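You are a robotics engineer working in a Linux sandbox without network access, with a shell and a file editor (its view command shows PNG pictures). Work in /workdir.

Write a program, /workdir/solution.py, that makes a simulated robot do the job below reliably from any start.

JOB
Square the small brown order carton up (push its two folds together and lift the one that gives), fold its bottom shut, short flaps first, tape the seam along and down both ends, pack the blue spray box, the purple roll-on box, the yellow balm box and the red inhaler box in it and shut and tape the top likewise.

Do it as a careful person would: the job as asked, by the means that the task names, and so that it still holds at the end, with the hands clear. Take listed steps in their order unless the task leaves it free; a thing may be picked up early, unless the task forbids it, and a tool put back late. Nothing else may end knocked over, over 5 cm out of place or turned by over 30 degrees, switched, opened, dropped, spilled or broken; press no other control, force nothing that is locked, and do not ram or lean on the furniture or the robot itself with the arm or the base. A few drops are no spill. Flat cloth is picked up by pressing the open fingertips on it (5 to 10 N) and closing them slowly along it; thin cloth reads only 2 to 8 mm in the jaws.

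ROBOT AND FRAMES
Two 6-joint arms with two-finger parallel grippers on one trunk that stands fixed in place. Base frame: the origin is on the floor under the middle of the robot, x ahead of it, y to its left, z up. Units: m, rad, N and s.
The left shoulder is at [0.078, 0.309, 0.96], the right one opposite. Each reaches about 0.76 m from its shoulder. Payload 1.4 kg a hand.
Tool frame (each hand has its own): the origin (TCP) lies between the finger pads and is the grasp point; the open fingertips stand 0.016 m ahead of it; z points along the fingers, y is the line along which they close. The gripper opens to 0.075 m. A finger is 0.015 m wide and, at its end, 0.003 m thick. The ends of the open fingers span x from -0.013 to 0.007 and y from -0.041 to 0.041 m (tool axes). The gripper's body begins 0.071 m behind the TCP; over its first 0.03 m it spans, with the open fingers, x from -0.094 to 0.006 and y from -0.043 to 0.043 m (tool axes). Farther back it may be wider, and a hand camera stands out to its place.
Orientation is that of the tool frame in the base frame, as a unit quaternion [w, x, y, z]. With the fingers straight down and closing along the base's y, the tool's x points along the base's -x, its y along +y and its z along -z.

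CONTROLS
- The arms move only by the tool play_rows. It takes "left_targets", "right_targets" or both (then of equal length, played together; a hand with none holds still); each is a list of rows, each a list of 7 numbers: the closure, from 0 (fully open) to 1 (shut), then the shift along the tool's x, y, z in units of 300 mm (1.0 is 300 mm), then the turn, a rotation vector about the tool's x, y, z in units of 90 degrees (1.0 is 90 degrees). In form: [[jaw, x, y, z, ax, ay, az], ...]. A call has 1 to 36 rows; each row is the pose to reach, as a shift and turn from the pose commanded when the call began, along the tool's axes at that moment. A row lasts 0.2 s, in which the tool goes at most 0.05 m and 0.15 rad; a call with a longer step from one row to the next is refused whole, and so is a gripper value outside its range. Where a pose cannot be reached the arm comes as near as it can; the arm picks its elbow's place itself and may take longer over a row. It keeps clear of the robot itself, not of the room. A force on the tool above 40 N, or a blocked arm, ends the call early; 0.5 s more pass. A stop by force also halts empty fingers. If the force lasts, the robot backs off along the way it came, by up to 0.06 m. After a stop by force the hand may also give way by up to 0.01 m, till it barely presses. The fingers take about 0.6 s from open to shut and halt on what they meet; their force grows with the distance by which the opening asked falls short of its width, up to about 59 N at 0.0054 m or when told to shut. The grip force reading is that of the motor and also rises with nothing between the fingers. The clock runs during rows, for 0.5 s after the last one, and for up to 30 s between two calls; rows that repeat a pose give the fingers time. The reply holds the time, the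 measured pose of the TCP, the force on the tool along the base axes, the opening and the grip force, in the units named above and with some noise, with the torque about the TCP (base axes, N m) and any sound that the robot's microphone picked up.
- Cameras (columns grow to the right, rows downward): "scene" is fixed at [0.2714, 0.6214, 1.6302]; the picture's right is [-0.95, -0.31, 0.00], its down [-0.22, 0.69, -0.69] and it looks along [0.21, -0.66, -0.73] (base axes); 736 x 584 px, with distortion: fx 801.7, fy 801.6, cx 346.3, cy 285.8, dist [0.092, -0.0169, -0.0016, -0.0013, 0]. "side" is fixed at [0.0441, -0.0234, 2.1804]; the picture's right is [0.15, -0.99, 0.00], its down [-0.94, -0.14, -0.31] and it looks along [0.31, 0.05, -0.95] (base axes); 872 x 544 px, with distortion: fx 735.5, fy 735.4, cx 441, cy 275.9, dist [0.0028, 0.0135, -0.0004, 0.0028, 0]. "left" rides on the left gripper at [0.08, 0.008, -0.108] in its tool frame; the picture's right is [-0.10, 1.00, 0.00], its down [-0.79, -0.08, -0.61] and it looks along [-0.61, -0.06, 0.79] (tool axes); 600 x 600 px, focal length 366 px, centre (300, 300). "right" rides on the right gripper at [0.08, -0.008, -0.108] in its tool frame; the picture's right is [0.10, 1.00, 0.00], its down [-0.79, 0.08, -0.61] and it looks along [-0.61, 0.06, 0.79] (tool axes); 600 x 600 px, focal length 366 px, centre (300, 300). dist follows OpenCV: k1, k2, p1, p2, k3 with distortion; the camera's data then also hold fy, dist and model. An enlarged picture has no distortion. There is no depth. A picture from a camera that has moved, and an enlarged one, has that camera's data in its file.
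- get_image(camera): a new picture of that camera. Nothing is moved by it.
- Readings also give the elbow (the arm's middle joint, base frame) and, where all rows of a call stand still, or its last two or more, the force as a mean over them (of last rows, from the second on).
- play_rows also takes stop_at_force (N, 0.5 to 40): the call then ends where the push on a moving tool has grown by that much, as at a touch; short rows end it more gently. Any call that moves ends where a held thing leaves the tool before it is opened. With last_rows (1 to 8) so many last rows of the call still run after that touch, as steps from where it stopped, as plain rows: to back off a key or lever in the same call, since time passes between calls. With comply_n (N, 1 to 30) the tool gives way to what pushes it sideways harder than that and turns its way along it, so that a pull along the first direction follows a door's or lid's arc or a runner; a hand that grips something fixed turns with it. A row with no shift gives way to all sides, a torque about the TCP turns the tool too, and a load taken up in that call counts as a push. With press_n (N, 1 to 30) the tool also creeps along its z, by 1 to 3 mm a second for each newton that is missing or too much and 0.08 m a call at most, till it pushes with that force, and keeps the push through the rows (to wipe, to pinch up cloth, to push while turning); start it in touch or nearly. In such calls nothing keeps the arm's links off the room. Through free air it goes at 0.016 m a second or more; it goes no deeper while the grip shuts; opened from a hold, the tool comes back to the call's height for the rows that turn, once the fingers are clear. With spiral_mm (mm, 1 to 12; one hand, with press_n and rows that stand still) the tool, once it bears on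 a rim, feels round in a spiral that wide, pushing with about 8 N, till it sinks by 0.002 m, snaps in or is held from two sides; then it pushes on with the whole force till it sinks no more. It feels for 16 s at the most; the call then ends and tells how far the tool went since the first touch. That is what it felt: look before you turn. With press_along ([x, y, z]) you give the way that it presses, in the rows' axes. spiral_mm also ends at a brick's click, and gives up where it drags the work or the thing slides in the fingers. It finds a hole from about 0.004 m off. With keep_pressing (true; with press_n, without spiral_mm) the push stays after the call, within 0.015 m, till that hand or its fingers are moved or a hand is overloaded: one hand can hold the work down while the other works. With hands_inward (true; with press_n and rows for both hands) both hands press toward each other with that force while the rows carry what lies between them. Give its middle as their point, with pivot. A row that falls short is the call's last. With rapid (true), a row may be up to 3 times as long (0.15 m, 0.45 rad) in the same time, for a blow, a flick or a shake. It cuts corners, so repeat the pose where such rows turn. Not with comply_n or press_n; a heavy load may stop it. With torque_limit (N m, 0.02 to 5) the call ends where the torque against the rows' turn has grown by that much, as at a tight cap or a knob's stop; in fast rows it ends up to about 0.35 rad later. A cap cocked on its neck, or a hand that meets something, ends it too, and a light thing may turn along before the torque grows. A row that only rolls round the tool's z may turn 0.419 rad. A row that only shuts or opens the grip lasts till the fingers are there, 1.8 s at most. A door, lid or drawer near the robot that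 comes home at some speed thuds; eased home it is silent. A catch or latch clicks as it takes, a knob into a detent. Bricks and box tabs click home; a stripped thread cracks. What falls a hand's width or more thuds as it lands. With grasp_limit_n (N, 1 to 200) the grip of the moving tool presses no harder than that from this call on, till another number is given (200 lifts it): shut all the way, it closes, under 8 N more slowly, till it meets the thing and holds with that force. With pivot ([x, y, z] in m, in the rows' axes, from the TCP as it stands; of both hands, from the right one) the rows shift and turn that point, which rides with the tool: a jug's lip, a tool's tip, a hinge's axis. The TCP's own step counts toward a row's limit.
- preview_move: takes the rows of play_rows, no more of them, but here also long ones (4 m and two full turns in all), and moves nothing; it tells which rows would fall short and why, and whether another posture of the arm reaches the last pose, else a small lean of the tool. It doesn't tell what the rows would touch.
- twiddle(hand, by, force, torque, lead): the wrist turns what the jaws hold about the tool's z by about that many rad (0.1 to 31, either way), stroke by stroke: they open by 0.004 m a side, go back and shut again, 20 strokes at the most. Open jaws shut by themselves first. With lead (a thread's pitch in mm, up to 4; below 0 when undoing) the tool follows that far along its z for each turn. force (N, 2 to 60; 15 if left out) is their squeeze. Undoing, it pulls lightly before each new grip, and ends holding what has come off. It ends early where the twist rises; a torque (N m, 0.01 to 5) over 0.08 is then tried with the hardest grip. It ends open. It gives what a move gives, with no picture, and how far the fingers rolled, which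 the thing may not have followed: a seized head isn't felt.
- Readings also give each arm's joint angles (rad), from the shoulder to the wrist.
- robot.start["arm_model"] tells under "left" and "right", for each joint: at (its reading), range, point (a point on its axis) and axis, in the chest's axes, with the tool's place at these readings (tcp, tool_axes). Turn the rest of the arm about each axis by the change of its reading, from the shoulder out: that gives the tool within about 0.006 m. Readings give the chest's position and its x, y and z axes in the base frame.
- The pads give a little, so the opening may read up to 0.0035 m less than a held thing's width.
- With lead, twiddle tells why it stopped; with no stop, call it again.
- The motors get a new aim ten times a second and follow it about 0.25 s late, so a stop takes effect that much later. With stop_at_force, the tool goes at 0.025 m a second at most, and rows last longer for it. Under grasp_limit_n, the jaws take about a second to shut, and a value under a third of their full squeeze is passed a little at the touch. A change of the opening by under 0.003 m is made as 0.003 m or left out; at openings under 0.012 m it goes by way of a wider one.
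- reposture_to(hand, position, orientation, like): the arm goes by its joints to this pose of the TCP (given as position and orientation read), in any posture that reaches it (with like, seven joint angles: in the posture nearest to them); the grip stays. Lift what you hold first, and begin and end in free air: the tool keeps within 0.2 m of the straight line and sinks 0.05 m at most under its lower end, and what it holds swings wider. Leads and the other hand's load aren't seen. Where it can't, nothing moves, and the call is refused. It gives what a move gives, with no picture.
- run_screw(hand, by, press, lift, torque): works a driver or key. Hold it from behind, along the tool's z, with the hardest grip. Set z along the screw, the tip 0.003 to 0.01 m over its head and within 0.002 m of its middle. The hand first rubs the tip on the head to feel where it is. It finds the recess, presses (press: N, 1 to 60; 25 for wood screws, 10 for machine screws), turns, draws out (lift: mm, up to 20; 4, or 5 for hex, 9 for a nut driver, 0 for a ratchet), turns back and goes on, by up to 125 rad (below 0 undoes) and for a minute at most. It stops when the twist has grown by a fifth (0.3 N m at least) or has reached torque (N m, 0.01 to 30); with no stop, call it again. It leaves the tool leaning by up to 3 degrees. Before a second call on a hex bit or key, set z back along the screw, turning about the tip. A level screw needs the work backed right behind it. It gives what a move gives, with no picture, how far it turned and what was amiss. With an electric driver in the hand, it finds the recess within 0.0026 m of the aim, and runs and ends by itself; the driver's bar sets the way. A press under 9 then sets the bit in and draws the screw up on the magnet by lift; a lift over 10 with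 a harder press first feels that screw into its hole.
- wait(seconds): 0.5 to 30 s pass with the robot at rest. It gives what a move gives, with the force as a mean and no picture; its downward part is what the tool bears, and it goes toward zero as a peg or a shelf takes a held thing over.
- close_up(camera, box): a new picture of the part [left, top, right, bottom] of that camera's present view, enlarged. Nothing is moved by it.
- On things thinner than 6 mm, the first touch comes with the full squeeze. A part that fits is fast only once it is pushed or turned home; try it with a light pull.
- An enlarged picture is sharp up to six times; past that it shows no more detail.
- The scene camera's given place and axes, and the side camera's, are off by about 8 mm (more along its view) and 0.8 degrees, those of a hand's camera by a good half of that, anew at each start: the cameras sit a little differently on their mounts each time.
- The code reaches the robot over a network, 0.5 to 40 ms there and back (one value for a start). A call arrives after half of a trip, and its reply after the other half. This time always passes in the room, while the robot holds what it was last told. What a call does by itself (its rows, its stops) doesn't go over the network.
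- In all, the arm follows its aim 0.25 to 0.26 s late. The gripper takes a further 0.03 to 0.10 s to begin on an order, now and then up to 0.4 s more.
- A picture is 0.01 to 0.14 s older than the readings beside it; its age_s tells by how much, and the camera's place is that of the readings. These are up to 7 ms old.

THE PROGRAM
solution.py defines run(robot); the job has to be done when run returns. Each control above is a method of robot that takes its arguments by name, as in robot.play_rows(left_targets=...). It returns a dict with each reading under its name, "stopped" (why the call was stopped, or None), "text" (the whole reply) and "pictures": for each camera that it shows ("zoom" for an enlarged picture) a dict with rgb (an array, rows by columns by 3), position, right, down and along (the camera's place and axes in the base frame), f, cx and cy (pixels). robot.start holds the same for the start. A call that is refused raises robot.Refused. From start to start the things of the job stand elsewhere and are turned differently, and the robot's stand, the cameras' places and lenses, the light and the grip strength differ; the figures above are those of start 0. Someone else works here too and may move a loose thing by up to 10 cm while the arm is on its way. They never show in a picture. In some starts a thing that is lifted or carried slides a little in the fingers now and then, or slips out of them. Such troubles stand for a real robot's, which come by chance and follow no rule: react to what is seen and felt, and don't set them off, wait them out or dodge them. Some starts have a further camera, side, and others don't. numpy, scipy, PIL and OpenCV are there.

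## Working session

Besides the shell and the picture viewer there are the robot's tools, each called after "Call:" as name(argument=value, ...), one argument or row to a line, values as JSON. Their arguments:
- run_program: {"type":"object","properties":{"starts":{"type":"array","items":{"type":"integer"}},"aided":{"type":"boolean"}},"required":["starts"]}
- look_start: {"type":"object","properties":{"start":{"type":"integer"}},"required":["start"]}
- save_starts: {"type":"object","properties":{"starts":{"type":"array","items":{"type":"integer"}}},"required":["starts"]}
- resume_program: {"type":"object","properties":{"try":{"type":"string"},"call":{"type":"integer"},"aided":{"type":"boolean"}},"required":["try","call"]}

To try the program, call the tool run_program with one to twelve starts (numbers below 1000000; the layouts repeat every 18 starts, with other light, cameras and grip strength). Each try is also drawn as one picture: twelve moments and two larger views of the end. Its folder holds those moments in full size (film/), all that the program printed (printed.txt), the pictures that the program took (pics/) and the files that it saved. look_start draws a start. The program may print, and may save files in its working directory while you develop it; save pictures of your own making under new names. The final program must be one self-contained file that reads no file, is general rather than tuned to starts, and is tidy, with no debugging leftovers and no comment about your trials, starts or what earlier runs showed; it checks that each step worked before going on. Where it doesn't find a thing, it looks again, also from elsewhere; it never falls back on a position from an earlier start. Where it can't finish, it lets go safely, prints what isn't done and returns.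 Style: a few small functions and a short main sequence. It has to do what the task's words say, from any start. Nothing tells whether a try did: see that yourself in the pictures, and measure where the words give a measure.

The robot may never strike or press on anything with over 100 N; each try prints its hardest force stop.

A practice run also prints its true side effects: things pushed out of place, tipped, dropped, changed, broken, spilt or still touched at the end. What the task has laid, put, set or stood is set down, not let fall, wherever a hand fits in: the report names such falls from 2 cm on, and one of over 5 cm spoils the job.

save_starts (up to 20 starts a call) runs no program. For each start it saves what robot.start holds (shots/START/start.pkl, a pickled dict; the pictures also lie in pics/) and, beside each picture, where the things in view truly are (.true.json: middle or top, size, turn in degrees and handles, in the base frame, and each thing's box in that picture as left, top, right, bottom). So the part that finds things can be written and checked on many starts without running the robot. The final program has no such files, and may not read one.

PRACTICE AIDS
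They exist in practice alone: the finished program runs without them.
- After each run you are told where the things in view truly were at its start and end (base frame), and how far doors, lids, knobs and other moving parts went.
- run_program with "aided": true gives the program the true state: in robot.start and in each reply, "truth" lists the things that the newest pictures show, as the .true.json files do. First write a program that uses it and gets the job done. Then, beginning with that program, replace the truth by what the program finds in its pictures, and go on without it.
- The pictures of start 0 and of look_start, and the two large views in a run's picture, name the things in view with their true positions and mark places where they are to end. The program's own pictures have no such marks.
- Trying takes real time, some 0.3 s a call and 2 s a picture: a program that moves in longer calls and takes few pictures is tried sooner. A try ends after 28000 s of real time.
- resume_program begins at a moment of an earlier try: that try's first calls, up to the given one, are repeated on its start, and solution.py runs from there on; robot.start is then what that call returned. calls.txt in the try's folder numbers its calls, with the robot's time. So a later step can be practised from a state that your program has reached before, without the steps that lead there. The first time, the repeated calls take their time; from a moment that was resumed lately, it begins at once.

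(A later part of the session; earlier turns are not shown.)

Call:
resume_program(
  try="091_start9",
  call=697,
  aided=true,
)

```text
start 9: the program ran to its end; ended at 1016 s after 42 calls; force stops 0; side effects: order pack is still touched; picture: runs/092_start9/film.png
truly, at the start (base frame, m): small brown order carton middle [0.42, -0.299, 0.742], turned -81.0 degrees; blue spray box middle [0.293, 0.153, 0.757], turned 174.0 degrees; small brown order carton inside top [0.374, -0.307, 0.818], turned -81.0 degrees; purple roll-on box middle [0.425, 0.077, 0.757], turned 27.0 degrees; yellow balm box middle [0.375, -0.021, 0.781], turned 0.0 degrees; red inhaler box middle [0.44, -0.103, 0.757], turned 162.0 degrees; small brown order carton left bottom flap middle [0.33, -0.289, 0.748], turned to 0.0 degrees (shut 90.0, open 0.0); small brown order carton front bottom flap middle [0.33, -0.314, 0.742], turned to 0.0 degrees (shut 90.0, open 0.0); small brown order carton left wall middle [0.416, -0.275, 0.748], turned to 2.0 degrees (shut 90.0, open 0.0); small brown order carton left top flap middle [0.502, -0.261, 0.748], turned to 0.0 degrees (shut 90.0, open 0.0); small brown order carton back bottom flap middle [0.354, -0.462, 0.751], turned to 0.0 degrees (shut 90.0, open 0.0); small brown order carton front top flap middle [0.51, -0.285, 0.742], turned to 0.0 degrees (shut 90.0, open 0.0); brown gift tray middle [0.5, 0.35, 0.755], turned -90.0 degrees; small brown order carton back wall middle [0.444, -0.447, 0.751], turned to 178.0 degrees (shut 90.0, open 0.0); small brown order carton right bottom flap middle [0.362, -0.486, 0.744], turned to -0.0 degrees (shut 90.0, open 0.0); small brown order carton right wall middle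 [0.448, -0.472, 0.744], turned to 2.0 degrees (shut 90.0, open 0.0)
truly, at the end (base frame, m): small brown order carton middle [0.464, -0.103, 0.778], turned -48.0 degrees; blue spray box middle [0.364, -0.127, 1.004], turned 39.0 degrees; purple roll-on box middle [0.64, -0.414, 0.781], turned 1.0 degrees; yellow balm box middle [0.645, -0.55, 0.781], turned 0.0 degrees; red inhaler box middle [0.642, -0.48, 0.781], turned 1.0 degrees; small brown order carton back top flap middle [0.436, -0.129, 0.952], turned to 0.0 degrees (shut 90.0, open 0.0); small brown order carton back wall middle [0.386, -0.173, 0.89], turned to 90.1 degrees (shut 90.0, open 0.0); small brown order carton left top flap middle [0.404, -0.02, 0.893], turned to 0.0 degrees (shut 90.0, open 0.0); small brown order carton left wall middle [0.356, -0.063, 0.834], turned to 89.9 degrees (shut 90.0, open 0.0); small brown order carton back bottom flap middle [0.359, -0.198, 0.816], turned to 51.0 degrees (shut 90.0, open 0.0); small brown order carton left bottom flap middle [0.354, -0.116, 0.799], turned to 87.0 degrees (shut 90.0, open 0.0); small brown order carton right top flap middle [0.541, -0.171, 0.893], turned to 0.0 degrees (shut 90.0, open 0.0); small brown order carton right wall middle [0.493, -0.214, 0.834], turned to 89.9 degrees (shut 90.0, open 0.0); small brown order carton right bottom flap middle [0.44, -0.211, 0.799], turned to 87.0 degrees (shut 90.0, open 0.0); small brown order carton front top flap middle [0.513, -0.059, 0.84], turned to 1.3 degrees (shut 90.0, open 0.0); small brown order carton front bottom flap middle [0.407, -0.155, 0.747], turned to 51.0 degrees (shut 90.0, open 0.0)
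truly, parts that move: small brown order carton left bottom flap turns from 90 (shut) to 0 (open) degrees: 0 at the start, 0 to 90 on the way, 87 at the end; small brown order carton front bottom flap turns from 90 (shut) to 0 (open) degrees: 0 at the start, 0 to 90.3 on the way, 51 at the end; small brown order carton left wall turns from 90 (shut) to 0 (open) degrees: 2 at the start, 2 to 92.4 on the way, 89.9 at the end; small brown order carton left top flap turns from 90 (shut) to 0 (open) degrees: 0 at the start, 0 to 0 on the way, 0 at the end; small brown order carton back bottom flap turns from 90 (shut) to 0 (open) degrees: 0 at the start, 0 to 90.3 on the way, 51 at the end; small brown order carton front top flap turns from 90 (shut) to 0 (open) degrees: 0 at the start, -0.7 to 2 on the way, 1.3 at the end; small brown order carton back wall turns from 90 (shut) to 0 (open) degrees: 178 at the start, 87.6 to 178 on the way, 90.1 at the end; small brown order carton right bottom flap turns from 90 (shut) to 0 (open) degrees: -0 at the start, -0 to 90 on the way, 87 at the end
  722 carry_box right blue [  0.304  -0.389 -44.817]  25s
FAILED at call 739 ['pack_boxes:2318', 'h:2430', 'lower_box:2289', 'h:2430', 'track_carton:1763', 'check:26'] Trouble('the carton is not where it should be')
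== state fail call 739 t=1016
```

```bash
cd /workdir; ls; wc -l src/*; ls runs/092_start9 runs/092_start9/film; ls runs/092_start9/pics | head -50; tail -60 runs/092_start9/calls.txt
```

```text
dev
pics
runs
shots
solution.py
src
start0
tools
v
x
   172 src/harness.py
   149 src/p1_geometry.py
   413 src/p2_arm.py
   247 src/p3_vision.py
   356 src/p4_things.py
   401 src/p5_boxes.py
   144 src/p6_square.py
   307 src/p7_close.py
   193 src/p8_tape.py
   109 src/p8b_pack.py
    16 src/p9_main.py
  2507 total
runs/092_start9:
calls.txt
film
film.png
pics
printed.txt
solution.py
st_c722.pkl
st_fail.pkl
views_fail.pkl

runs/092_start9/film:
00_788s.png
01_788s.png
02_832s.png
03_832s.png
04_878s.png
05_878s.png
06_925s.png
07_925s.png
08_973s.png
09_973s.png
10_1016s.png
11_1016s.png
755_zoom.json
755_zoom.png
759_right.json
759_right.png
760_zoom.json
760_zoom.png
761_zoom.json
761_zoom.png
779_right.json
779_right.png
780_zoom.json
780_zoom.png
781_zoom.json
781_zoom.png
784_right.json
784_right.png
785_zoom.json
785_zoom.png
786_zoom.json
786_zoom.png
796_right.json
796_right.png
797_zoom.json
797_zoom.png
798_zoom.json
798_zoom.png
680 944.8 s play_rows
681 945.5 s play_rows
682 947.6 s play_rows
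683 947.6 s close_up
684 949.0 s play_rows
685 949.0 s close_up
686 950.2 s play_rows
687 955.8 s play_rows
688 955.8 s close_up
689 956.5 s play_rows
690 957.9 s play_rows
691 957.9 s close_up
692 958.8 s play_rows
693 960.7 s play_rows
694 960.7 s close_up
695 960.8 s get_image
696 960.8 s close_up
697 960.9 s close_up
698 968.9 s play_rows
699 973.4 s play_rows
700 973.4 s get_image
701 973.4 s close_up
702 973.5 s close_up
703 974.6 s play_rows
704 975.6 s play_rows
705 976.3 s play_rows
706 977.0 s play_rows
707 978.7 s play_rows
708 979.5 s play_rows
709 981.2 s play_rows
710 983.4 s play_rows
711 987.4 s play_rows
712 989.3 s play_rows
713 990.0 s play_rows
714 990.7 s play_rows
715 991.4 s play_rows
716 993.0 s play_rows
717 993.7 s play_rows
718 995.4 s play_rows
719 997.4 s play_rows
720 997.4 s get_image
721 997.4 s close_up
722 997.5 s close_up
723 999.0 s play_rows
724 1001.0 s play_rows
725 1001.0 s get_image
726 1001.0 s close_up
727 1001.1 s close_up
728 1002.2 s play_rows
729 1002.9 s play_rows
730 1003.6 s play_rows
731 1004.4 s play_rows
732 1006.1 s play_rows
733 1006.8 s play_rows
734 1008.7 s play_rows
735 1010.9 s play_rows
736 1015.6 s play_rows
737 1015.6 s get_image
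738 1015.6 s close_up
739 1015.6 s close_up
```

```bash
cd /workdir; cat src/p8b_pack.py; cat src/p9*.py; cat runs/092_start9/printed.txt | tail -60
```

```text
# ---------------------------------------------------------------------------- turning over and packing

def laying_over(bot, goal):
    """The clamp that lays the taped carton down at goal; it holds beside the middle, so the weight helps."""
    contact, rolls = np.array([LONG / 2 + CARD, 0.05, -0.011]), (0, 20, 45, 75, 90, 90, 90)
    bulk = blocks((pose((TOP - LEGS) / 2 * Z), (LONG + 2 * CARD, WIDE + 2 * CARD, TOP + LEGS)))
    heading, axis = bot.places['carton'][2], contact * [0, 1, 1]
    first, last = at(standing_pose(bot), axis), at(lying_pose(goal + [0, 0, 180], 90), axis)
    frames = [tip_at(first + share * (last - first) + lift * Z,
                     turn(Z, heading + share * wrap(goal[2] - heading, 180)) @ turn(X, roll), axis)
              for roll, share, lift in zip(rolls, (0, 0.1, 0.3, 0.65, 1, 1, 1), (0, 0.04, 0.065, 0.06, 0.04, 0.012, 0))]
    return Clamp(bot, 'carton', bulk, contact, frames, rolls, 0.025), goal


def lay_over(bot):
    """Both hands take the carton by its ends and lay it down with its open end toward the robot."""
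    goals = [free_spot_near(bot, ideal, 0.1, 0.025, (LONG + 0.01, LONG_WALL + FLAP))
             for ideal in ((0.4, -0.19, -100), (0.4, -0.15, -100), (0.4, -0.17, -88))]
    for height in (0.05, 0.02):
        track_carton(bot, *bot.arms, loose=3)
        clamp, goal = max((laying_over(bot, goal) for goal in goals), key=lambda found: found[0].score)
        check(clamp.score > 0, 'the carton cannot be laid down where it is')
        clamp.hover(height)
    clamp.play(6.5, 0.9)
    bot.lying = bot.upright = True
    put_lying_carton(bot, goal, 90)
    track_lying_carton(bot, *bot.arms)


PACK_GRIPS, PACK_JAWS = box_grips([(flip, -0.035, 0) for flip in (0, 180)], 0.016), 0.043
FLOOR, RIM = 2 * CARD - TOP, LEGS + TOP - 2 * CARD
SLOTS = ((0.05, 0.075, 10), (-0.05, -0.075, -10), (0.005, 0.03, 0), (-0.022, -0.028, 0))    # way in, place and lean


def across(x, y, height, lean=0):
    """A box across the carton, in its frame, that high above its floor."""
    return pose([x, y, FLOOR + height + abs(way(lean)[1]) * BOX[1] / 2], turn(Y, -lean) @ turn(Z, -90))


def pack_scores(bot, colour, spots):
    """For a box at each spot, how well either of the grips that fit into the carton can be had."""
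    boxes = np.array([[on_table(spot, lift) for lift in (0, 0.05)] for spot in spots])
    options = boxes[:, None] @ PACK_GRIPS[:, None]
    return bot.right.rate(options.reshape(-1, 2, 4, 4), ignore=(colour,), opening=0.06).reshape(-1, 2)


def pack_spot(bot):
    """Where the carton is to stand so as not to hide a box from the right hand."""
    for aside in (0, 0.04, 0.07, 0.1):
        spot = work_spot(bot, aside)
        with supposing(bot, carton=standing_carton(bot, np.r_[spot, 90, 0, 0, 0, 0])):
            if all(carry_grip(bot.right, c, bot.places[c])[0] > 0.005 for c in BOXES if c not in bot.packed):
                return spot
    return work_spot(bot, 0.07)


def bring_box_near(bot, colour):
    shoulder = bot.right.shoulder * [1, 1, 0]
    goals = np.array([np.r_[(shoulder + r * way(azimuth))[:2], azimuth + swing]
                      for r in np.arange(0.26, 0.52, 0.02) for azimuth in range(-60, 20, 4) for swing in (0, 25, -25)])
    gap, inside = footing(bot, goals, BOX, (colour,))
    merit = np.minimum(gap, 0.05) + np.minimum(inside, 0.07) + 3 * pack_scores(bot, colour, goals).max(1)
    move = carry_to_any(bot, bot.right, colour, goals[np.argsort(-merit)[:40]], margin=0.015)
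    check(move, 'there is no way to bring the %s box near' % colour)
    carry_box(bot, *move)


def lower_box(bot, colour, entry, place, lean):
    """Puts the box that the right hand holds into the carton."""
    right, start = bot.right, bot.places['carton']

    def tool(x, y, height, lean=0):
        B = standing_pose(bot) @ across(x, y, height, lean)
        return B @ pose(0, turn(Z, 180 * (right.grip[0, 0] > 0))) @ right.grip

    right.travel(right.raised(tool(entry, 0, RIM), 0.035))
    track_carton(bot, right, loose=4)
    check(near_spot(bot.places['carton'], start, 0.02, 8), 'the carton has moved')
    right.bear(gauge(right, blocks((pose(BOX[2] / 2 * Z), BOX)), (colour, 'white')), *BOX_LOAD)
    between = FLAP / 2 * (way(bot.flaps[FAR]) - way(bot.flaps[NEAR]))[1]
    right.move(right.raised(tool(entry, between, RIM), 0.012), step=0.012)
    right.settle()
    right.move(right.raised(tool(entry, between, RIM - 0.02), 0), tool(entry, 0, 0.09, lean / 2), tool(entry, 0, 0.015, lean), step=0.008)
    right.move(tool(place, 0, 0.012, lean), step=0.006)
    right.settle(rounds=1)
    right.move(tool(place, 0, 0, lean), step=0.003)
    check((right.place - right.goal)[2, 3] < 0.012, 'the %s box does not go down into the carton' % colour)
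    let_go(right, PACK_JAWS)
    bot.packed.append(colour)
    right.move(backed(right.goal, 0.025), step=0.005)
    right.move(tool(entry, 0, 0.06), right.raised(tool(entry, 0, 0.12), 0.03), step=0.015)


def pack_boxes(bot):
    """Stands the boxes across the carton, those at its ends first."""
    for _ in range(16):
        colours = [colour for colour in BOXES if colour not in bot.packed]
        if not colours:
            return
        drag_carton(bot, pack_spot(bot))
        colour = min(colours, key=lambda c: np.linalg.norm(bot.places[c][:2] - bot.right.shoulder[:2]))
        scores = pack_scores(bot, colour, [bot.places[colour]])[0]
        if scores.max() < 0.006:
            bring_box_near(bot, colour)
        elif pick_box(bot, bot.right, colour, PACK_GRIPS[scores.argmax()], 0.06, 0.1):
            lower_box(bot, colour, *SLOTS[len(bot.packed)])
    raise Trouble('the boxes could not be packed')


# ---------------------------------------------------------------------------- the job

STEPS = [('get its bearings', calibrate), ('find the things', survey), ('slide the carton aside', shift_carton_aside),
         ('stand the boxes aside', store_boxes), ('bring the carton back', bring_carton_back),
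         ('square the carton', square_carton), ('stand the carton up', stand_up), ('fold the bottom', fold_flaps),
         ('tape the bottom', tape_seam), ('lay the carton down', lay_over), ('stand it on its bottom', stand_up),
         ('pack the boxes', pack_boxes), ('fold the top', fold_flaps), ('tape the top', tape_seam),
         ('put the tape gun back', return_gun)]


def run(robot):
    bot = Bot(robot)
    for name, step in STEPS:
        step(bot)
  722 carry_box right blue [  0.304  -0.389 -44.817]  25s
FAILED at call 739 ['pack_boxes:2318', 'h:2430', 'lower_box:2289', 'h:2430', 'track_carton:1763', 'check:26'] Trouble('the carton is not where it should be')
== state fail call 739 t=1016
```

View /workdir/runs/092_start9/film.png

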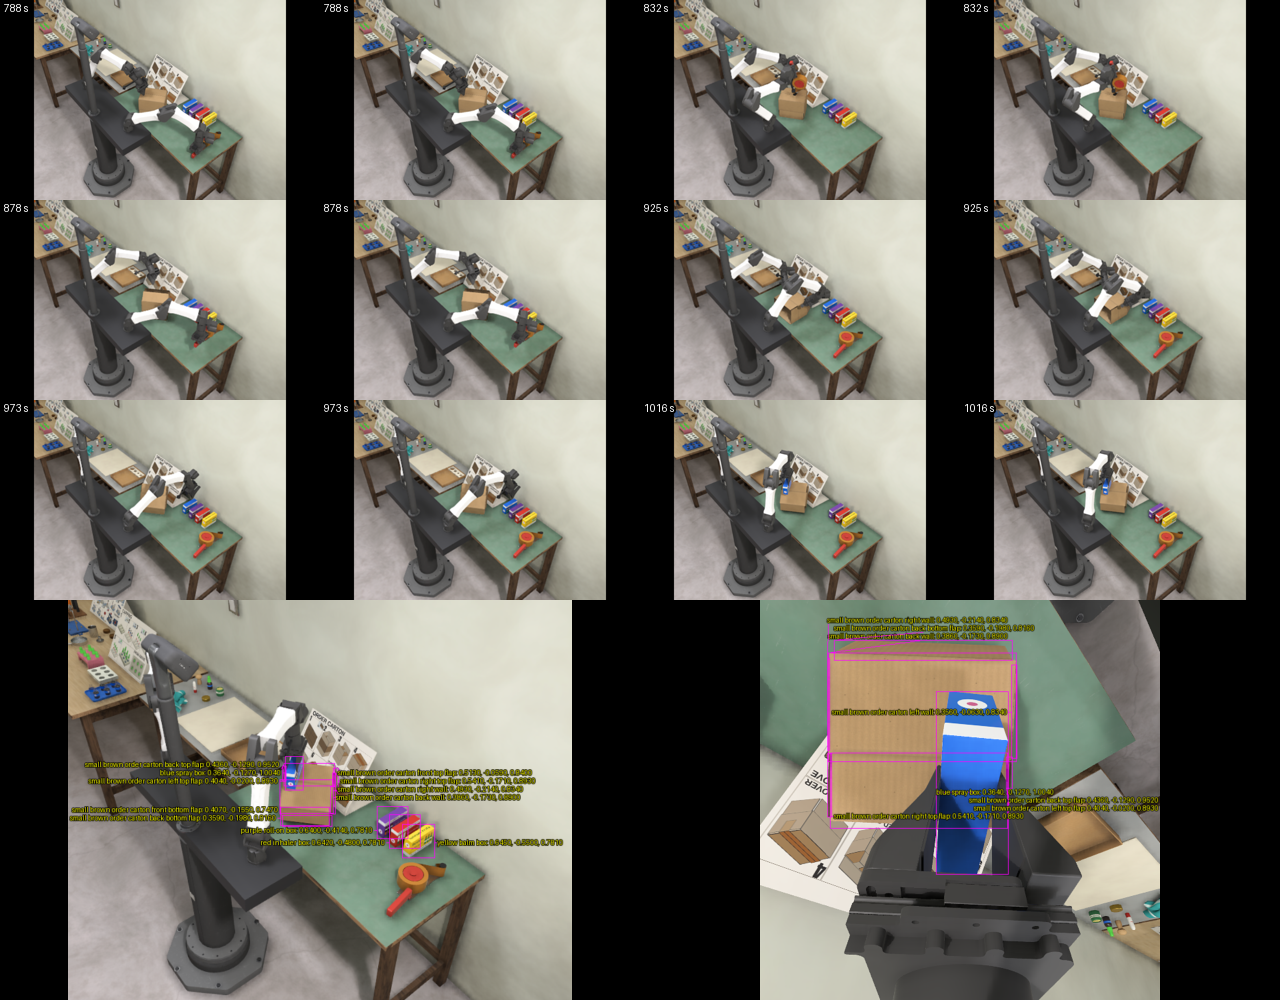

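```bash
cd /workdir; ls runs/092_start9/pics | grep png | tr '\n' ' '; ls runs/091_start9/pics | grep png | tr '\n' ' '; cat src/harness.py; cat x/b.py
```

```text
755_zoom.png 759_right.png 760_zoom.png 761_zoom.png 779_right.png 780_zoom.png 781_zoom.png 784_right.png 785_zoom.png 786_zoom.png 796_right.png 797_zoom.png 798_zoom.png 623_left.png 624_zoom.png 625_zoom.png 626_right.png 627_left.png 628_zoom.png 629_zoom.png 661_scene.png 663_scene.png 666_scene.png 668_scene.png 670_scene.png 672_scene.png 674_scene.png 685_right.png 686_zoom.png 687_zoom.png 688_left.png 689_right.png 690_zoom.png 691_zoom.png 695_left.png 696_right.png 697_zoom.png 698_zoom.png 708_scene.png 710_scene.png 712_scene.png 714_scene.png 716_scene.png 718_scene.png 720_scene.png 722_scene.png 724_left.png 725_right.png 726_zoom.png 727_zoom.png 731_left.png 732_zoom.png 733_zoom.png 739_zoom.png 741_zoom.png 744_zoom.png 747_zoom.png 750_zoom.png 751_left.png 752_zoom.png 753_zoom.png 

# ======================= development harness =======================
import pickle, time, traceback, sys, os
np.set_printoptions(precision=3, suppress=True, linewidth=200)
TR, NOW, SEEN = {}, {}, []
class Spy:
    def __init__(s, robot, n=0): s.r, s.n, s.start, s.Refused = robot, n, robot.start, robot.Refused; s.note(robot.start)
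    def note(s, r):
        if r.get('truth'):
            NOW.clear(); NOW.update({t['name'].replace('small brown order ', '').replace('carton ', ''): t for t in r['truth']}); TR.update(NOW)
    def __getattr__(s, name):
        def f(**kw):
            r = getattr(s.r, name)(**kw); s.n += 1; s.note(r)
            extra = [l[:150] for l in r['text'].split('\n') if name in ('play_rows', 'wait') and not l.startswith(('t:', 'left_', 'right_', 'chest', 'stops so far', 'left joints allow', 'right joints allow', 'truth', 'heard: rip'))]
            if extra: print('   NOTE', s.n, extra)
            return r
        return f
def lite(v):
    v = pickle.loads(pickle.dumps(vars(v))); v['masks'] = {}; v['rgb'] = v['rgb'].clip(0, 255).round().astype(np.uint8); return v
def unlite(d):
    v = View.__new__(View); vars(v).update(d); v.rgb = v.rgb.astype(np.float32); return v
def dump(bot, name, quiet=False, **kw):
    d = {k: v for k, v in vars(bot).items() if k not in ('robot', 'readings', 'arms', 'left', 'right', 'fixed')}
    pickle.dump(dict(bot=d, arms=[{k: v for k, v in vars(a).items() if k != 'bot'} for a in bot.arms], fixed={k: lite(v) for k, v in bot.fixed.items()}, n=bot.robot.n, tr=TR, kw=kw,
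                     readings={k: v for k, v in bot.readings.items() if k not in ('pictures', 'truth')}), open(f'st_{name}.pkl', 'wb'))
    if not quiet: print('== state', name, 'call', bot.robot.n, 't=%.0f' % bot.readings['t'])
def restore(robot, path):
    d = pickle.load(open(path, 'rb')); bot = Bot.__new__(Bot); vars(bot).update(d['bot']); TR.update(d['tr']); bot.robot = Spy(robot, d['n']) if robot else None; bot.readings = d['readings']
    bot.arms = bot.left, bot.right = Arm.__new__(Arm), Arm.__new__(Arm)
    for a, s in zip(bot.arms, d['arms']): vars(a).update(s); a.bot = bot
    bot.fixed = {k: unlite(v) for k, v in d['fixed'].items()}; bot.kw = d['kw']
    for k, v in dict(squeezes={}, lying=True, upright=False, packed=[]).items(): vars(bot).setdefault(k, v)
    if 'grip' in vars(bot): bot.right.grip = bot.grip
    return bot
def overlay(view, shape, place=None, col=(255, 0, 0), im=None):
    im = view.rgb[..., ::-1].clip(0, 255).astype(np.uint8).copy() if im is None else im
    for p in outline(shape, view, view.place if place is None else place, None, 0.004)[2]: cv2.circle(im, (int(round(p[0])), int(round(p[1]))), 1, col, -1)
    return im
def flaps():
    c = NOW.get('carton', {})
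    return 'T %s yaw %s tilt %s ' % (c.get('centre'), c.get('yaw'), c.get('tilt')) + ' '.join('%s%.0f' % (''.join(w[0] for w in k.split()), v['now']) for k, v in sorted(NOW.items()) if 'now' in v and abs(v['now']) > 2.5 and k != 'back wall')
def show(bot, tag='', arms=None):
    print(bot.robot.n, tag, ' | '.join('%s e%s%s F%s op%.1f' % (a.name[0], (d[:3] * 1000).round(0), np.degrees(d[3:]).round(0), a.reading('contact_force').round(0), a.reading('opening') * 1000) for a in arms or bot.arms for d in [difference(a.goal, a.place)]).replace('. ', ' ').replace('.]', ']').replace('  ', ' '))
def snap(bot, tag, target, radius=0.18, save=True):
    views = bot.look_fixed(np.asarray(target), radius); show(bot, tag); print('     ', flaps())
    if save:
        for v in views: cv2.imwrite(f'my_{bot.robot.n:04d}_{tag}_{v.camera}.jpg', v.rgb[..., ::-1].clip(0, 255).astype(np.uint8))
_view = Bot.view
def _logged(self, *a):
    v = _view(self, *a); SEEN.append(v); v.n = self.robot.n; v.truth = dict(NOW); del SEEN[:-40]; return v
Bot.view = _logged
def keep_views(name, count):
    pickle.dump([lite(v) for v in SEEN[-count:]], open(f'views_{name}.pkl', 'wb'))
AFTER = {}
def run(robot):
    first = 0
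    if FROM: bot = restore(robot, '/workdir/runs/%s/st_%s.pkl' % FROM); first = int(FROM[1]) if FROM[1].isdigit() else len(STEPS)
    else: bot = Bot(Spy(robot))
    try:
        for k, (name, step) in list(enumerate(STEPS))[first:TO]:
            t = time.time(); (attempt(bot, step) if 'attempt' in globals() else step(bot)); print('done', k, name, 'real %.0fs' % (time.time() - t))
            if step.__name__ in AFTER: AFTER[step.__name__](bot)
            dump(bot, str(k + 1))
        if 'extra' in globals(): extra(bot)
    except Exception:
        print('FAILED at call', bot.robot.n, [f'{f.name}:{f.lineno}' for f in traceback.extract_tb(sys.exc_info()[2])][1:], repr(sys.exc_info()[1])[:300]); keep_views('fail', 10); dump(bot, 'fail')
def _cal(bot):
    k = TR.get('carton')
    if k: print('  carton err', (bot.places['carton'] - np.r_[(np.array(k['centre']) + 0.075 * way(k['yaw']))[:2], k['yaw']]) * [1000, 1000, 1])
    print('  fixed', list(bot.fixed), 'offs', *[np.degrees(a.offsets).round(1) for a in bot.arms])
def truth_errors(bot):
    for name, t in TR.items():
        key = 'gun' if name == 'red tape gun' else name.split()[0]
        if key in bot.places and ('box' in name or key in ('gun', 'leaflet')):
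            e = bot.places[key] - np.r_[t['centre'][:2], t['yaw']]; print('  %s[%.0f %.0f %.0f]' % (key, e[0] * 1000, e[1] * 1000, wrap(e[2], 90)), '' if key not in bot.flat or bot.flat[key] == (t['centre'][2] < 0.77) else 'WRONG-FLAT', end='')
    print()
def _sur(bot):
    keep_views('survey', 8); print('  table', spot_of(bot.table), bot.table_size); truth_errors(bot)
def _cal0(bot): keep_views('cal',20); _cal(bot)
AFTER.update(calibrate=_cal0, survey=_sur)

def logged(name):
    f = globals()[name]
    def g(bot, *a, **k):
        t = time.time(); r = f(bot, *a, **k); c = next((x for x in a if isinstance(x, str)), None)
        print(' ', bot.robot.n, name, *[x.name for x in a if isinstance(x, Arm)], c, c and bot.places[c], c and 'flat' * bot.flat[c], '%.0fs' % (time.time() - t)); dump(bot, 'c%d' % bot.robot.n, quiet=True); return r
    globals()[name] = g
for _n in ('carry_box', 'slide_box', 'tumble'): logged(_n)
AFTER.update(shift_carton_aside=_cal, store_boxes=truth_errors)

def after(name, f):
    g = globals()[name]
    def h(*a, **k):
        r = g(*a, **k); f(*a, **k); return r
    h.__name__ = name; globals()[name] = h
def _ly(bot, *a):
    k = NOW.get('carton') or TR.get('carton'); w = NOW.get('left wall') or NOW.get('right wall') or {}
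    if k: print('  %d lying: fold %.1f (true %s) err' % (bot.robot.n, bot.fold, w.get('now')), ((spot_of(front_wall(bot)) - np.r_[k['centre'][:2], k['yaw']]) * [1000, 1000, 1]).round(0), 'at', bot.places['carton'])
after('track_lying_carton', _ly)

def true_carton():
    w = [NOW.get(k) for k in ('carton', 'back wall')]
    if all(w): return np.r_[np.mean([k['centre'] for k in w], 0)[:2], w[0]['yaw']]
def _st(bot, *a, **k):
    t = true_carton()
    print('  %d carton' % bot.robot.n, bot.places['carton'], 'fold %.0f' % bot.fold, bot.flaps.round(0), t is not None and 'err %s' % (np.r_[(bot.places['carton'] - t)[:2] * 1000, wrap(bot.places['carton'][2] - t[2], 180)].round(0)), flaps().split('tilt')[1], 'q %.2f' % LASTFIT[0].quality, LASTFIT[0].hits)
after('track_carton', _st)
LASTFIT = [None]
after('accept_carton', lambda bot, fit: LASTFIT.__setitem__(0, fit))

def watch(*names):
    """a picture and a line after each move made by these functions"""
    mv = Bot.move
    def move(bot, *a, **k):
        mv(bot, *a, **k); st = [f for f in traceback.extract_stack() if f.name in names]
        if st:
            tag = '%s_%d' % (st[-1].name[:12], st[-1].lineno); whole = bot.fixed['scene']; c = whole.project(np.r_[bot.places['carton'][:2], 0.88]); h = np.array([190, 150]); c = np.clip(c, h, np.array(whole.rgb.shape[1::-1]) - h)
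            p = bot.robot.close_up(camera='scene', box=np.r_[c - h, c + h].astype(int).tolist())['pictures']['zoom']; cv2.imwrite(f'my_{bot.robot.n:04d}_{tag}.jpg', p['rgb'][..., ::-1])
            t = true_carton(); e = '' if t is None else (np.r_[((t - bot.places['carton']) * [1, 1, 0] @ turn(Z, bot.places['carton'][2]))[:2] * 1000, wrap(t[2] - bot.places['carton'][2], 180)].round(0))
            R = turn(Z, bot.places['carton'][2])
            print(('%d %s ' % (bot.robot.n, tag) + ' '.join('%s%s' % (x.name[0], ((at(x.place, x.push[1]) - at(x.goal, x.push[1])) @ R * 1000).round(0)) for x in bot.arms if x in a[0] or x.busy) + ' c%s' % (e,) + flaps().split('tilt')[1] + (true_roller(bot) + felt(bot).split('res')[0] + ' h%d' % sum(h.count('rip') for h in bot.heard) if len(bot.right.cargo) == len(GUN_BALLS) else '')).replace('. ', ' ').replace('.]', ']').replace('  ', ' ').replace('[ ', '[').replace('-0 ', '0 '))
    Bot.move = move

def true_roller(bot):
    t = NOW.get('red tape gun'); K = standing_pose(bot)
    if not t: return ''
    c, h = at(inverse(K), t['centre']), at(inverse(K), t['handles'][0]); e = h - c
    g = np.arctan2(e[2], e[0]) + np.radians(10.9); side = e[1] / np.linalg.norm(e)
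    p = c + 0.1415 * np.array([-np.cos(g), -side, -np.sin(g)]) + 0.0505 * np.array([np.sin(g), 0, -np.cos(g)])
    own = at(inverse(K) @ bot.right.place @ inverse(bot.right.grip), ROLLER)
    return ' roller true%s own%s g%.0f' % (((p - CREST * Z) * 1000).round(0), ((own - CREST * Z) * 1000).round(0), np.degrees(g))
def _gauge(bot):
    d = difference(WORK_GRIP, bot.right.grip); print('  %d gauge' % bot.robot.n, (d[:3] * 1000).round(0), np.degrees(d[3:]).round(1), true_roller(bot))
after('gauge_gun', _gauge)
def _gun(bot, *a):
    t = NOW.get('red tape gun')
    if t: print('  %d gun at' % bot.robot.n, bot.places['gun'], 'err', ((bot.places['gun'] - np.r_[t['centre'][:2], t['yaw']]) * [1000, 1000, 1]).round(0))
after('track_gun', _gun)
def mark(name): after(name, lambda bot, *a, **k: dump(bot, 'c%d' % bot.robot.n))
def felt(bot):
    """force on the roller (carton frame) from the joints' deflection, and what it leaves unexplained"""
    a = bot.right; q = a.joints; K = standing_pose(bot); T = a.place; R = T[:3, :3]; J = a.jacobian(q)
    own = Arm.__new__(Arm); vars(own).update(vars(a)); own.foot = np.eye(4)
    told = own.solve(a.command)[0]; tau = (told - np.delete(a.reading('joint angles'), 2) + DROOP - a.lead) * STIFFNESS
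    f, p = a.weight; tau = tau - J.T @ np.r_[f, np.cross(R @ p, f)]
    r = R @ at(inverse(bot.right.grip), ROLLER); A = np.column_stack([J.T @ np.r_[e, np.cross(r, e)] for e in K[:3, :3].T]); w = 1 / (FRICTION * STIFFNESS)
    F = np.linalg.lstsq(A * w[:, None], tau * w, rcond=None)[0]
    G = inverse(K) @ T @ inverse(bot.right.grip)
    return ' F%s res%s tilt%.0f trim%s' % (F.round(1), ((tau - A @ F) * w).round(0), np.degrees(np.arctan2(-G[2, 0], -G[0, 0])), (a.trim * 100).round(0))
def felt_tip(a, R0=np.eye(3)):
    """force that a hand puts on its push point, from the joints' deflection"""
    q = a.joints; T = a.place; R = T[:3, :3]; J = a.jacobian(q)
    own = Arm.__new__(Arm); vars(own).update(vars(a)); own.foot = np.eye(4)
    tau = (own.solve(a.command)[0] - np.delete(a.reading('joint angles'), 2) + DROOP - a.lead) * STIFFNESS
    f, p = a.weight; tau = tau - J.T @ np.r_[f, np.cross(R @ p, f)]
    r = R @ a.push[1]; A = np.column_stack([J.T @ np.r_[e, np.cross(r, e)] for e in R0.T]); w = 1 / (FRICTION * STIFFNESS)
    return np.linalg.lstsq(A * w[:, None], tau * w, rcond=None)[0].round(1)
def true_frame(bot):
    bot.robot.get_image(camera='scene'); w = dict(NOW)
    loc = {'carton': (0, 1), 'back wall': (0, -1), 'left wall': (1, 0), 'right wall': (-1, 0)}
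    if 'side' in bot.fixed and sum(k in w for k in loc) < 3: bot.robot.get_image(camera='side'); w.update(NOW)
    have = [k for k in loc if k in w]
    if len(have) < 3: return None
    P = np.array([w[k]['centre'] for k in have]); Q = np.array([[loc[k][0] * 0.10175, loc[k][1] * 0.07675, 0] for k in have])
    R = Rotation.align_vectors(P - P.mean(0), Q - Q.mean(0))[0].as_matrix()
    return pose(P.mean(0) - R @ Q.mean(0), R)
def short(s): return s.replace('. ', ' ').replace('.]', ']').replace('   ', ' ').replace('  ', ' ').replace('[ ', '[').replace('-0 ', '0 ')
def report(bot, tag):
    K = true_frame(bot)
    if K is None: print(bot.robot.n, tag, 'no frame'); return
    print(short('%d %s roll%.0f yaw%.0f z%.0f ' % (bot.robot.n, tag, np.degrees(np.arctan2(K[2, 1], K[2, 2])), heading_of(K[:3, 0]), 1000 * (K[2, 3] - TABLE)) + ' '.join('%s%s F%s' % (a.name[0], (at(inverse(K) @ a.place, TIP) * 1000).round(0), felt_tip(a, turn(Z, heading_of(K[:3, 0])))) for a in bot.arms)))
def boxes(bot):
    out=''
    K=standing_pose(bot)
    for c in BOXES:
        t=next((v for k,v in NOW.items() if k.startswith(c) and k.endswith('box')),None)
        if t and np.linalg.norm(np.array(t['centre'][:2])-K[:2,3])<0.15: out+=' %s%s y%.0f t%s'%(c[0],((at(inverse(K),t['centre'])-(FLOOR+0.041)*Z)*1000).round(0),wrap(t['yaw']-bot.places['carton'][2]-90,180),t.get('tilt'))
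    return out
_mv=Bot.move
def mv(bot,*a,**k):
    _mv(bot,*a,**k); st=[f for f in traceback.extract_stack() if f.name=='lower_box']
    if st:
        whole = bot.fixed['scene']; c = whole.project(np.r_[bot.places['carton'][:2], 0.88]); h = np.array([150, 120]); p = bot.robot.close_up(camera='scene', box=np.r_[c - h, c + h].astype(int).tolist())['pictures']['zoom']; cv2.imwrite(f'my_{bot.robot.n:04d}.jpg', p['rgb'][..., ::-1])
        r=bot.right; R=turn(Z,bot.places['carton'][2]); t=true_carton(); e = '' if t is None else (np.r_[((t - bot.places['carton']) * [1, 1, 0] @ R)[:2] * 1000, wrap(t[2] - bot.places['carton'][2], 180)].round(0))
        print(short('%d L%d e%s c%s%s'%(bot.robot.n,st[0].lineno%100,((at(r.place,r.weight[1])-at(r.goal,r.weight[1]))@R*1000).round(0),e,boxes(bot))))
Bot.move=mv
mark('lower_box')
```

```bash
cd /workdir; cat src/p8_tape.py
```

```text
# ---------------------------------------------------------------------------- the tape gun

GUN_MIDDLE, GUN_PLAN = np.array([0.025, -0.005, 0]), (0.31, 0.125)
GUN_BALLS = np.concatenate([[np.r_[ROLL + 0.028 * way(angle), 0.03] for angle in range(0, 360, 60)],
                            chain([-0.14, -0.017, 0, 0.019], [-0.03, -0.017, 0, 0.019], 5),
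                            chain([0.128, -0.037, -0.011, 0.018], [0.128, -0.037, 0.011, 0.018], 2)])
GUN_LOAD, GUN_JAWS = (GUN_BALLS, GUN_MIDDLE, 4), 0.045


def gun_grip(heading, lean, along=-0.06):
    return pose([along, HANDLE[1], -0.006], facing(heading, 90 - lean))


WORK_GRIP = gun_grip(180, 0)
SHIFT_GRIPS = [gun_grip(0, lean, along) for lean, along in ((22, -0.06), (32, -0.06), (42, -0.06), (50, -0.06), (16, -0.053))]


def best_gun_grip(bot, grips, *spots):
    """The first of the grips that serves well at all spots, if any does."""
    options = np.array([on_table(spot, GUN_LEVEL + lift) for spot in spots for lift in (0, 0.05)]) @ np.array(grips)[:, None]
    scores = bot.right.rate(options, ignore=('gun',), opening=GUN_JAWS)
    return next((grip for grip, score in zip(grips, scores) if score > 0.004), None)


def track_gun(bot, *arms):
    spot = bot.places['gun']
    middle = on_table(spot, GUN_LEVEL)[:3, 3]
    try:
        find_gun(bot, [bot.look(arm) for arm in arms] + bot.look_fixed(middle, 0.25), spot)
    except Trouble:
        find_gun(bot, [look_at(bot.right, middle, distances=(0.3, 0.45), slopes=(40, 85))] + bot.look_fixed())


def holds_gun(bot):
    return len(bot.right.cargo) == len(GUN_BALLS) and abs(bot.right.reading('opening') - 0.024) < 0.008


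def pick_gun(bot, grip):
    """Grips and lifts the tape gun; false if it is not where it was."""
    right, start = bot.right, bot.places['gun']
    hover(right, on_table(start, GUN_LEVEL) @ grip, GUN_JAWS)
    track_gun(bot, right)
    if not near_spot(bot.places['gun'], start, 0.012, 5):
        return False
    T = on_table(bot.places['gun'], GUN_LEVEL) @ grip
    right.move(right.raised(T, 0.045))
    right.settle()
    right.move(T, step=0.008)
    right.settle(rounds=2)
    right.set_jaws(0, grasp_limit_n=200)
    del bot.obstacles['gun']
    right.bear(grip, *GUN_LOAD)
    check(holds_gun(bot), 'the tape gun was not gripped')
    right.move(shifted(T, 0.01 * Z), step=0.004)
    right.move(right.raised(T, 0.05), right.raised(T, 0.11), step=0.015)
    return True


def lay_gun_down(bot, spot):
    right, T = bot.right, on_table(spot, GUN_LEVEL) @ bot.right.grip
    right.travel(right.raised(T, 0.11))
    right.move(right.raised(T, 0.05), shifted(T, 0.015 * Z), step=0.012)
    right.settle(rounds=1)
    right.move(T, step=0.003)
    let_go(right, GUN_JAWS)
    bot.places['gun'], bot.obstacles['gun'] = spot, gun_bulk(on_table(spot, GUN_LEVEL))
    right.move(right.raised(T, 0.045), right.raised(T, 0.09), step=0.015)
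    track_gun(bot, right)


def parking_spots(bot):
    """Where the gun is out of the way and the wrist can turn far enough for the working grip."""
    spots = np.array([spot_of(pose(bot.right.shoulder + r * way(azimuth), turn(Z, azimuth + swing)) @ pose(-WORK_GRIP[:3, 3]))
                      for r in np.arange(0.26, 0.45, 0.03) for azimuth in range(-105, -15, 4) for swing in (73, 80, 90)])
    gap, inside = footing(bot, spots, GUN_PLAN, ('gun',))
    apart = np.linalg.norm((spots - work_spot(bot))[:, :2], axis=1)
    return spots[np.argsort(-np.minimum(gap, 0.04) - 5 * np.minimum(inside - 0.1, 0) - 0.1 * np.minimum(apart, 0.36))][:40]


def shift_gun(bot, goals):
    """Carries the gun to the first goal that one grip will do for."""
    grips = ((goal, best_gun_grip(bot, SHIFT_GRIPS, bot.places['gun'], goal)) for goal in goals)
    goal, grip = next((found for found in grips if found[1] is not None), (None, None))
    check(grip is not None, 'there is no way to move the tape gun')
    if pick_gun(bot, grip):
        bot.places.setdefault('home', bot.places['gun'])
        lay_gun_down(bot, goal)


def take_gun(bot):
    for _ in range(5):
        if best_gun_grip(bot, [WORK_GRIP], bot.places['gun']) is None:
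            shift_gun(bot, (spot for spot in parking_spots(bot) if best_gun_grip(bot, [WORK_GRIP], spot) is not None))
        elif pick_gun(bot, WORK_GRIP):
            bot.places.setdefault('home', bot.places['gun'])
            return
    raise Trouble('the tape gun could not be taken')


def return_gun(bot):
    for _ in range(4):
        if near_spot(bot.places['gun'], bot.places['home'], 0.02, 10):
            return
        shift_gun(bot, [bot.places['home'] + [0, 0, swing] for swing in (0, -5, 5)])
    raise Trouble('the tape gun is not back in its place')


# ---------------------------------------------------------------------------- taping

END, CREST = LONG / 2 + CARD + 0.012, TOP + CARD / 2 + 0.012    # where the roller's middle runs
TAPE_END = TOP - 0.047


def gun_pose(x, z, tilt):
    """The gun in the carton's frame, with its roller at x and z and its handle tilt above level."""
    R = np.column_stack([-X, Z, Y]) @ turn(Z, -tilt)
    return pose([x, 0, z] - R @ ROLLER, R)


def gauge_gun(bot):
    check(holds_gun(bot), 'the tape gun has slipped out of the fingers')
    bot.right.bear(gauge(bot.right, gun_shape(np.eye(4)), ('orange', 'red'), bot.left), *GUN_LOAD)


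def roll(bot, K, x, z, tilt, force, bearing=None, counter=None, **how):
    """Takes the roller to x and z, where it pushes with force; the left hand may push with counter.

    If it bears on the carton along an axis, its place along the others is corrected.
    """
    pushes = {bot.right: (K[:3, :3] @ force, at(inverse(bot.right.grip), ROLLER))}
    if counter is not None:
        pushes[bot.left] = (K[:3, :3] @ counter, TIP)
    bot.move({arm: [K @ gun_pose(x, z, tilt) @ bot.right.grip] * (arm is bot.right) for arm in pushes}, pushes=pushes,
             **{'step': 0.005, 'angle': 2, **how})
    if bearing is not None:
        bot.right.settle(ignore=[K[:3, :3] @ bearing], rounds=2, tolerance=0.004)


def hold_far_flap(bot, K):
    """The left fingertips steady the carton beside the tape's way."""
    left = bot.left
    tools = [facing(heading, pitch, spin) for heading in (150, 135, 128, 120)
             for pitch, spin in ((50, 0), (50, -60), (45, -90), (35, -90))]
    choices = list(itertools.product((0.01, 0.025, 0.04, -0.02), [R for R in tools if takes_hold(-R[2])]))
    holds = [K @ tip_at([x, -0.052, TOP + CARD / 2], R, meeting_point(-R[2])) for x, R in choices]
    way_on = [K @ gun_pose(*place) for place in ((0, CREST, 78), (0.085, CREST, 42), (END, TOP, 40), (END, TAPE_END, 38))]
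    with supposing(bot, gun=joined([gun_bulk(G) for G in way_on])):
        above, hold = left.choose([[shifted(T, 0.03 * Z), T] for T in holds], [0.03 * abs(x) + 0.005 * R[2, 2] for x, R in choices],
                                  ignore=('carton',), opening=0)
    left.travel(above, 0)
    left.move(shifted(hold, 0.008 * Z), step=0.008)
    left.settle(rounds=2)
    left.press(-12 * Z, hold, step=0.004)


def lay_tape(bot):
    """Runs the roller up one end, along the seam and down the other end, and pulls the tape off."""
    left, right = bot.arms
    right.travel(standing_pose(bot) @ gun_pose(-END - 0.035, CREST + 0.02, 83) @ bot.right.grip)
    track_carton(bot, left, loose=3)
    K = standing_pose(bot)
    gauge_gun(bot)
    roll(bot, K, -END - 0.012, TAPE_END, 83, 0 * X, step=0.012)
    right.settle()
    roll(bot, K, -END, TAPE_END, 83, [7, 0, 0], X, [-3.5, 0, -14])
    roll(bot, K, -END, TOP - 0.01, 83, [7, 0, 1.5], X)
    roll(bot, K, -END, TOP, 83, [2, 0, 1.5], None, [-1, 0, -12])
    roll(bot, K, -END + 0.004, CREST - 0.002, 83, [1.5, 0, 0])
    roll(bot, K, -0.095, CREST, 81, [1.5, 0, -3], Z)
    for x, tilt in ((-0.088, 80), (-0.05, 79), (-0.01, 78)):
        roll(bot, K, x, CREST, tilt, [1.5, 0, -10], Z)
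    left.press(0 * Z)
    left.move_by(K[:3, :3] @ [0.03, 0, 0.03], step=0.01)
    hold_far_flap(bot, K)
    for x, tilt in ((0.025, 65), (0.06, 51), (0.088, 40)):
        roll(bot, K, x, CREST, tilt, [1.5, 0, -10], Z)
    roll(bot, K, 0.096, CREST, 38, [1.5, 0, -3], Z)
    roll(bot, K, END, CREST - 0.003, 37, [1.5, 0, -1])
    roll(bot, K, END, TOP - 0.008, 37, [-1, 0, -1.5], X)
    roll(bot, K, END, TOP - 0.012, 37, [-6, 0, -1.5], None, [3.5, 0, -14])
    roll(bot, K, END, TAPE_END, 36, [-6, 0, -1.5])
    roll(bot, K, END, TAPE_END, 36, 0 * X, None, [0, 0, -12])
    roll(bot, K, END + 0.04, TAPE_END, 42, 0 * X)
    left.press(0 * Z)
    bot.move({arm: [arm.raised(arm.goal, 0.06)] for arm in bot.arms}, step=0.012)
    rest(left)


def tape_seam(bot):
    take_gun(bot)
    lay_tape(bot)
    lay_gun_down(bot, bot.places['gun'])
```

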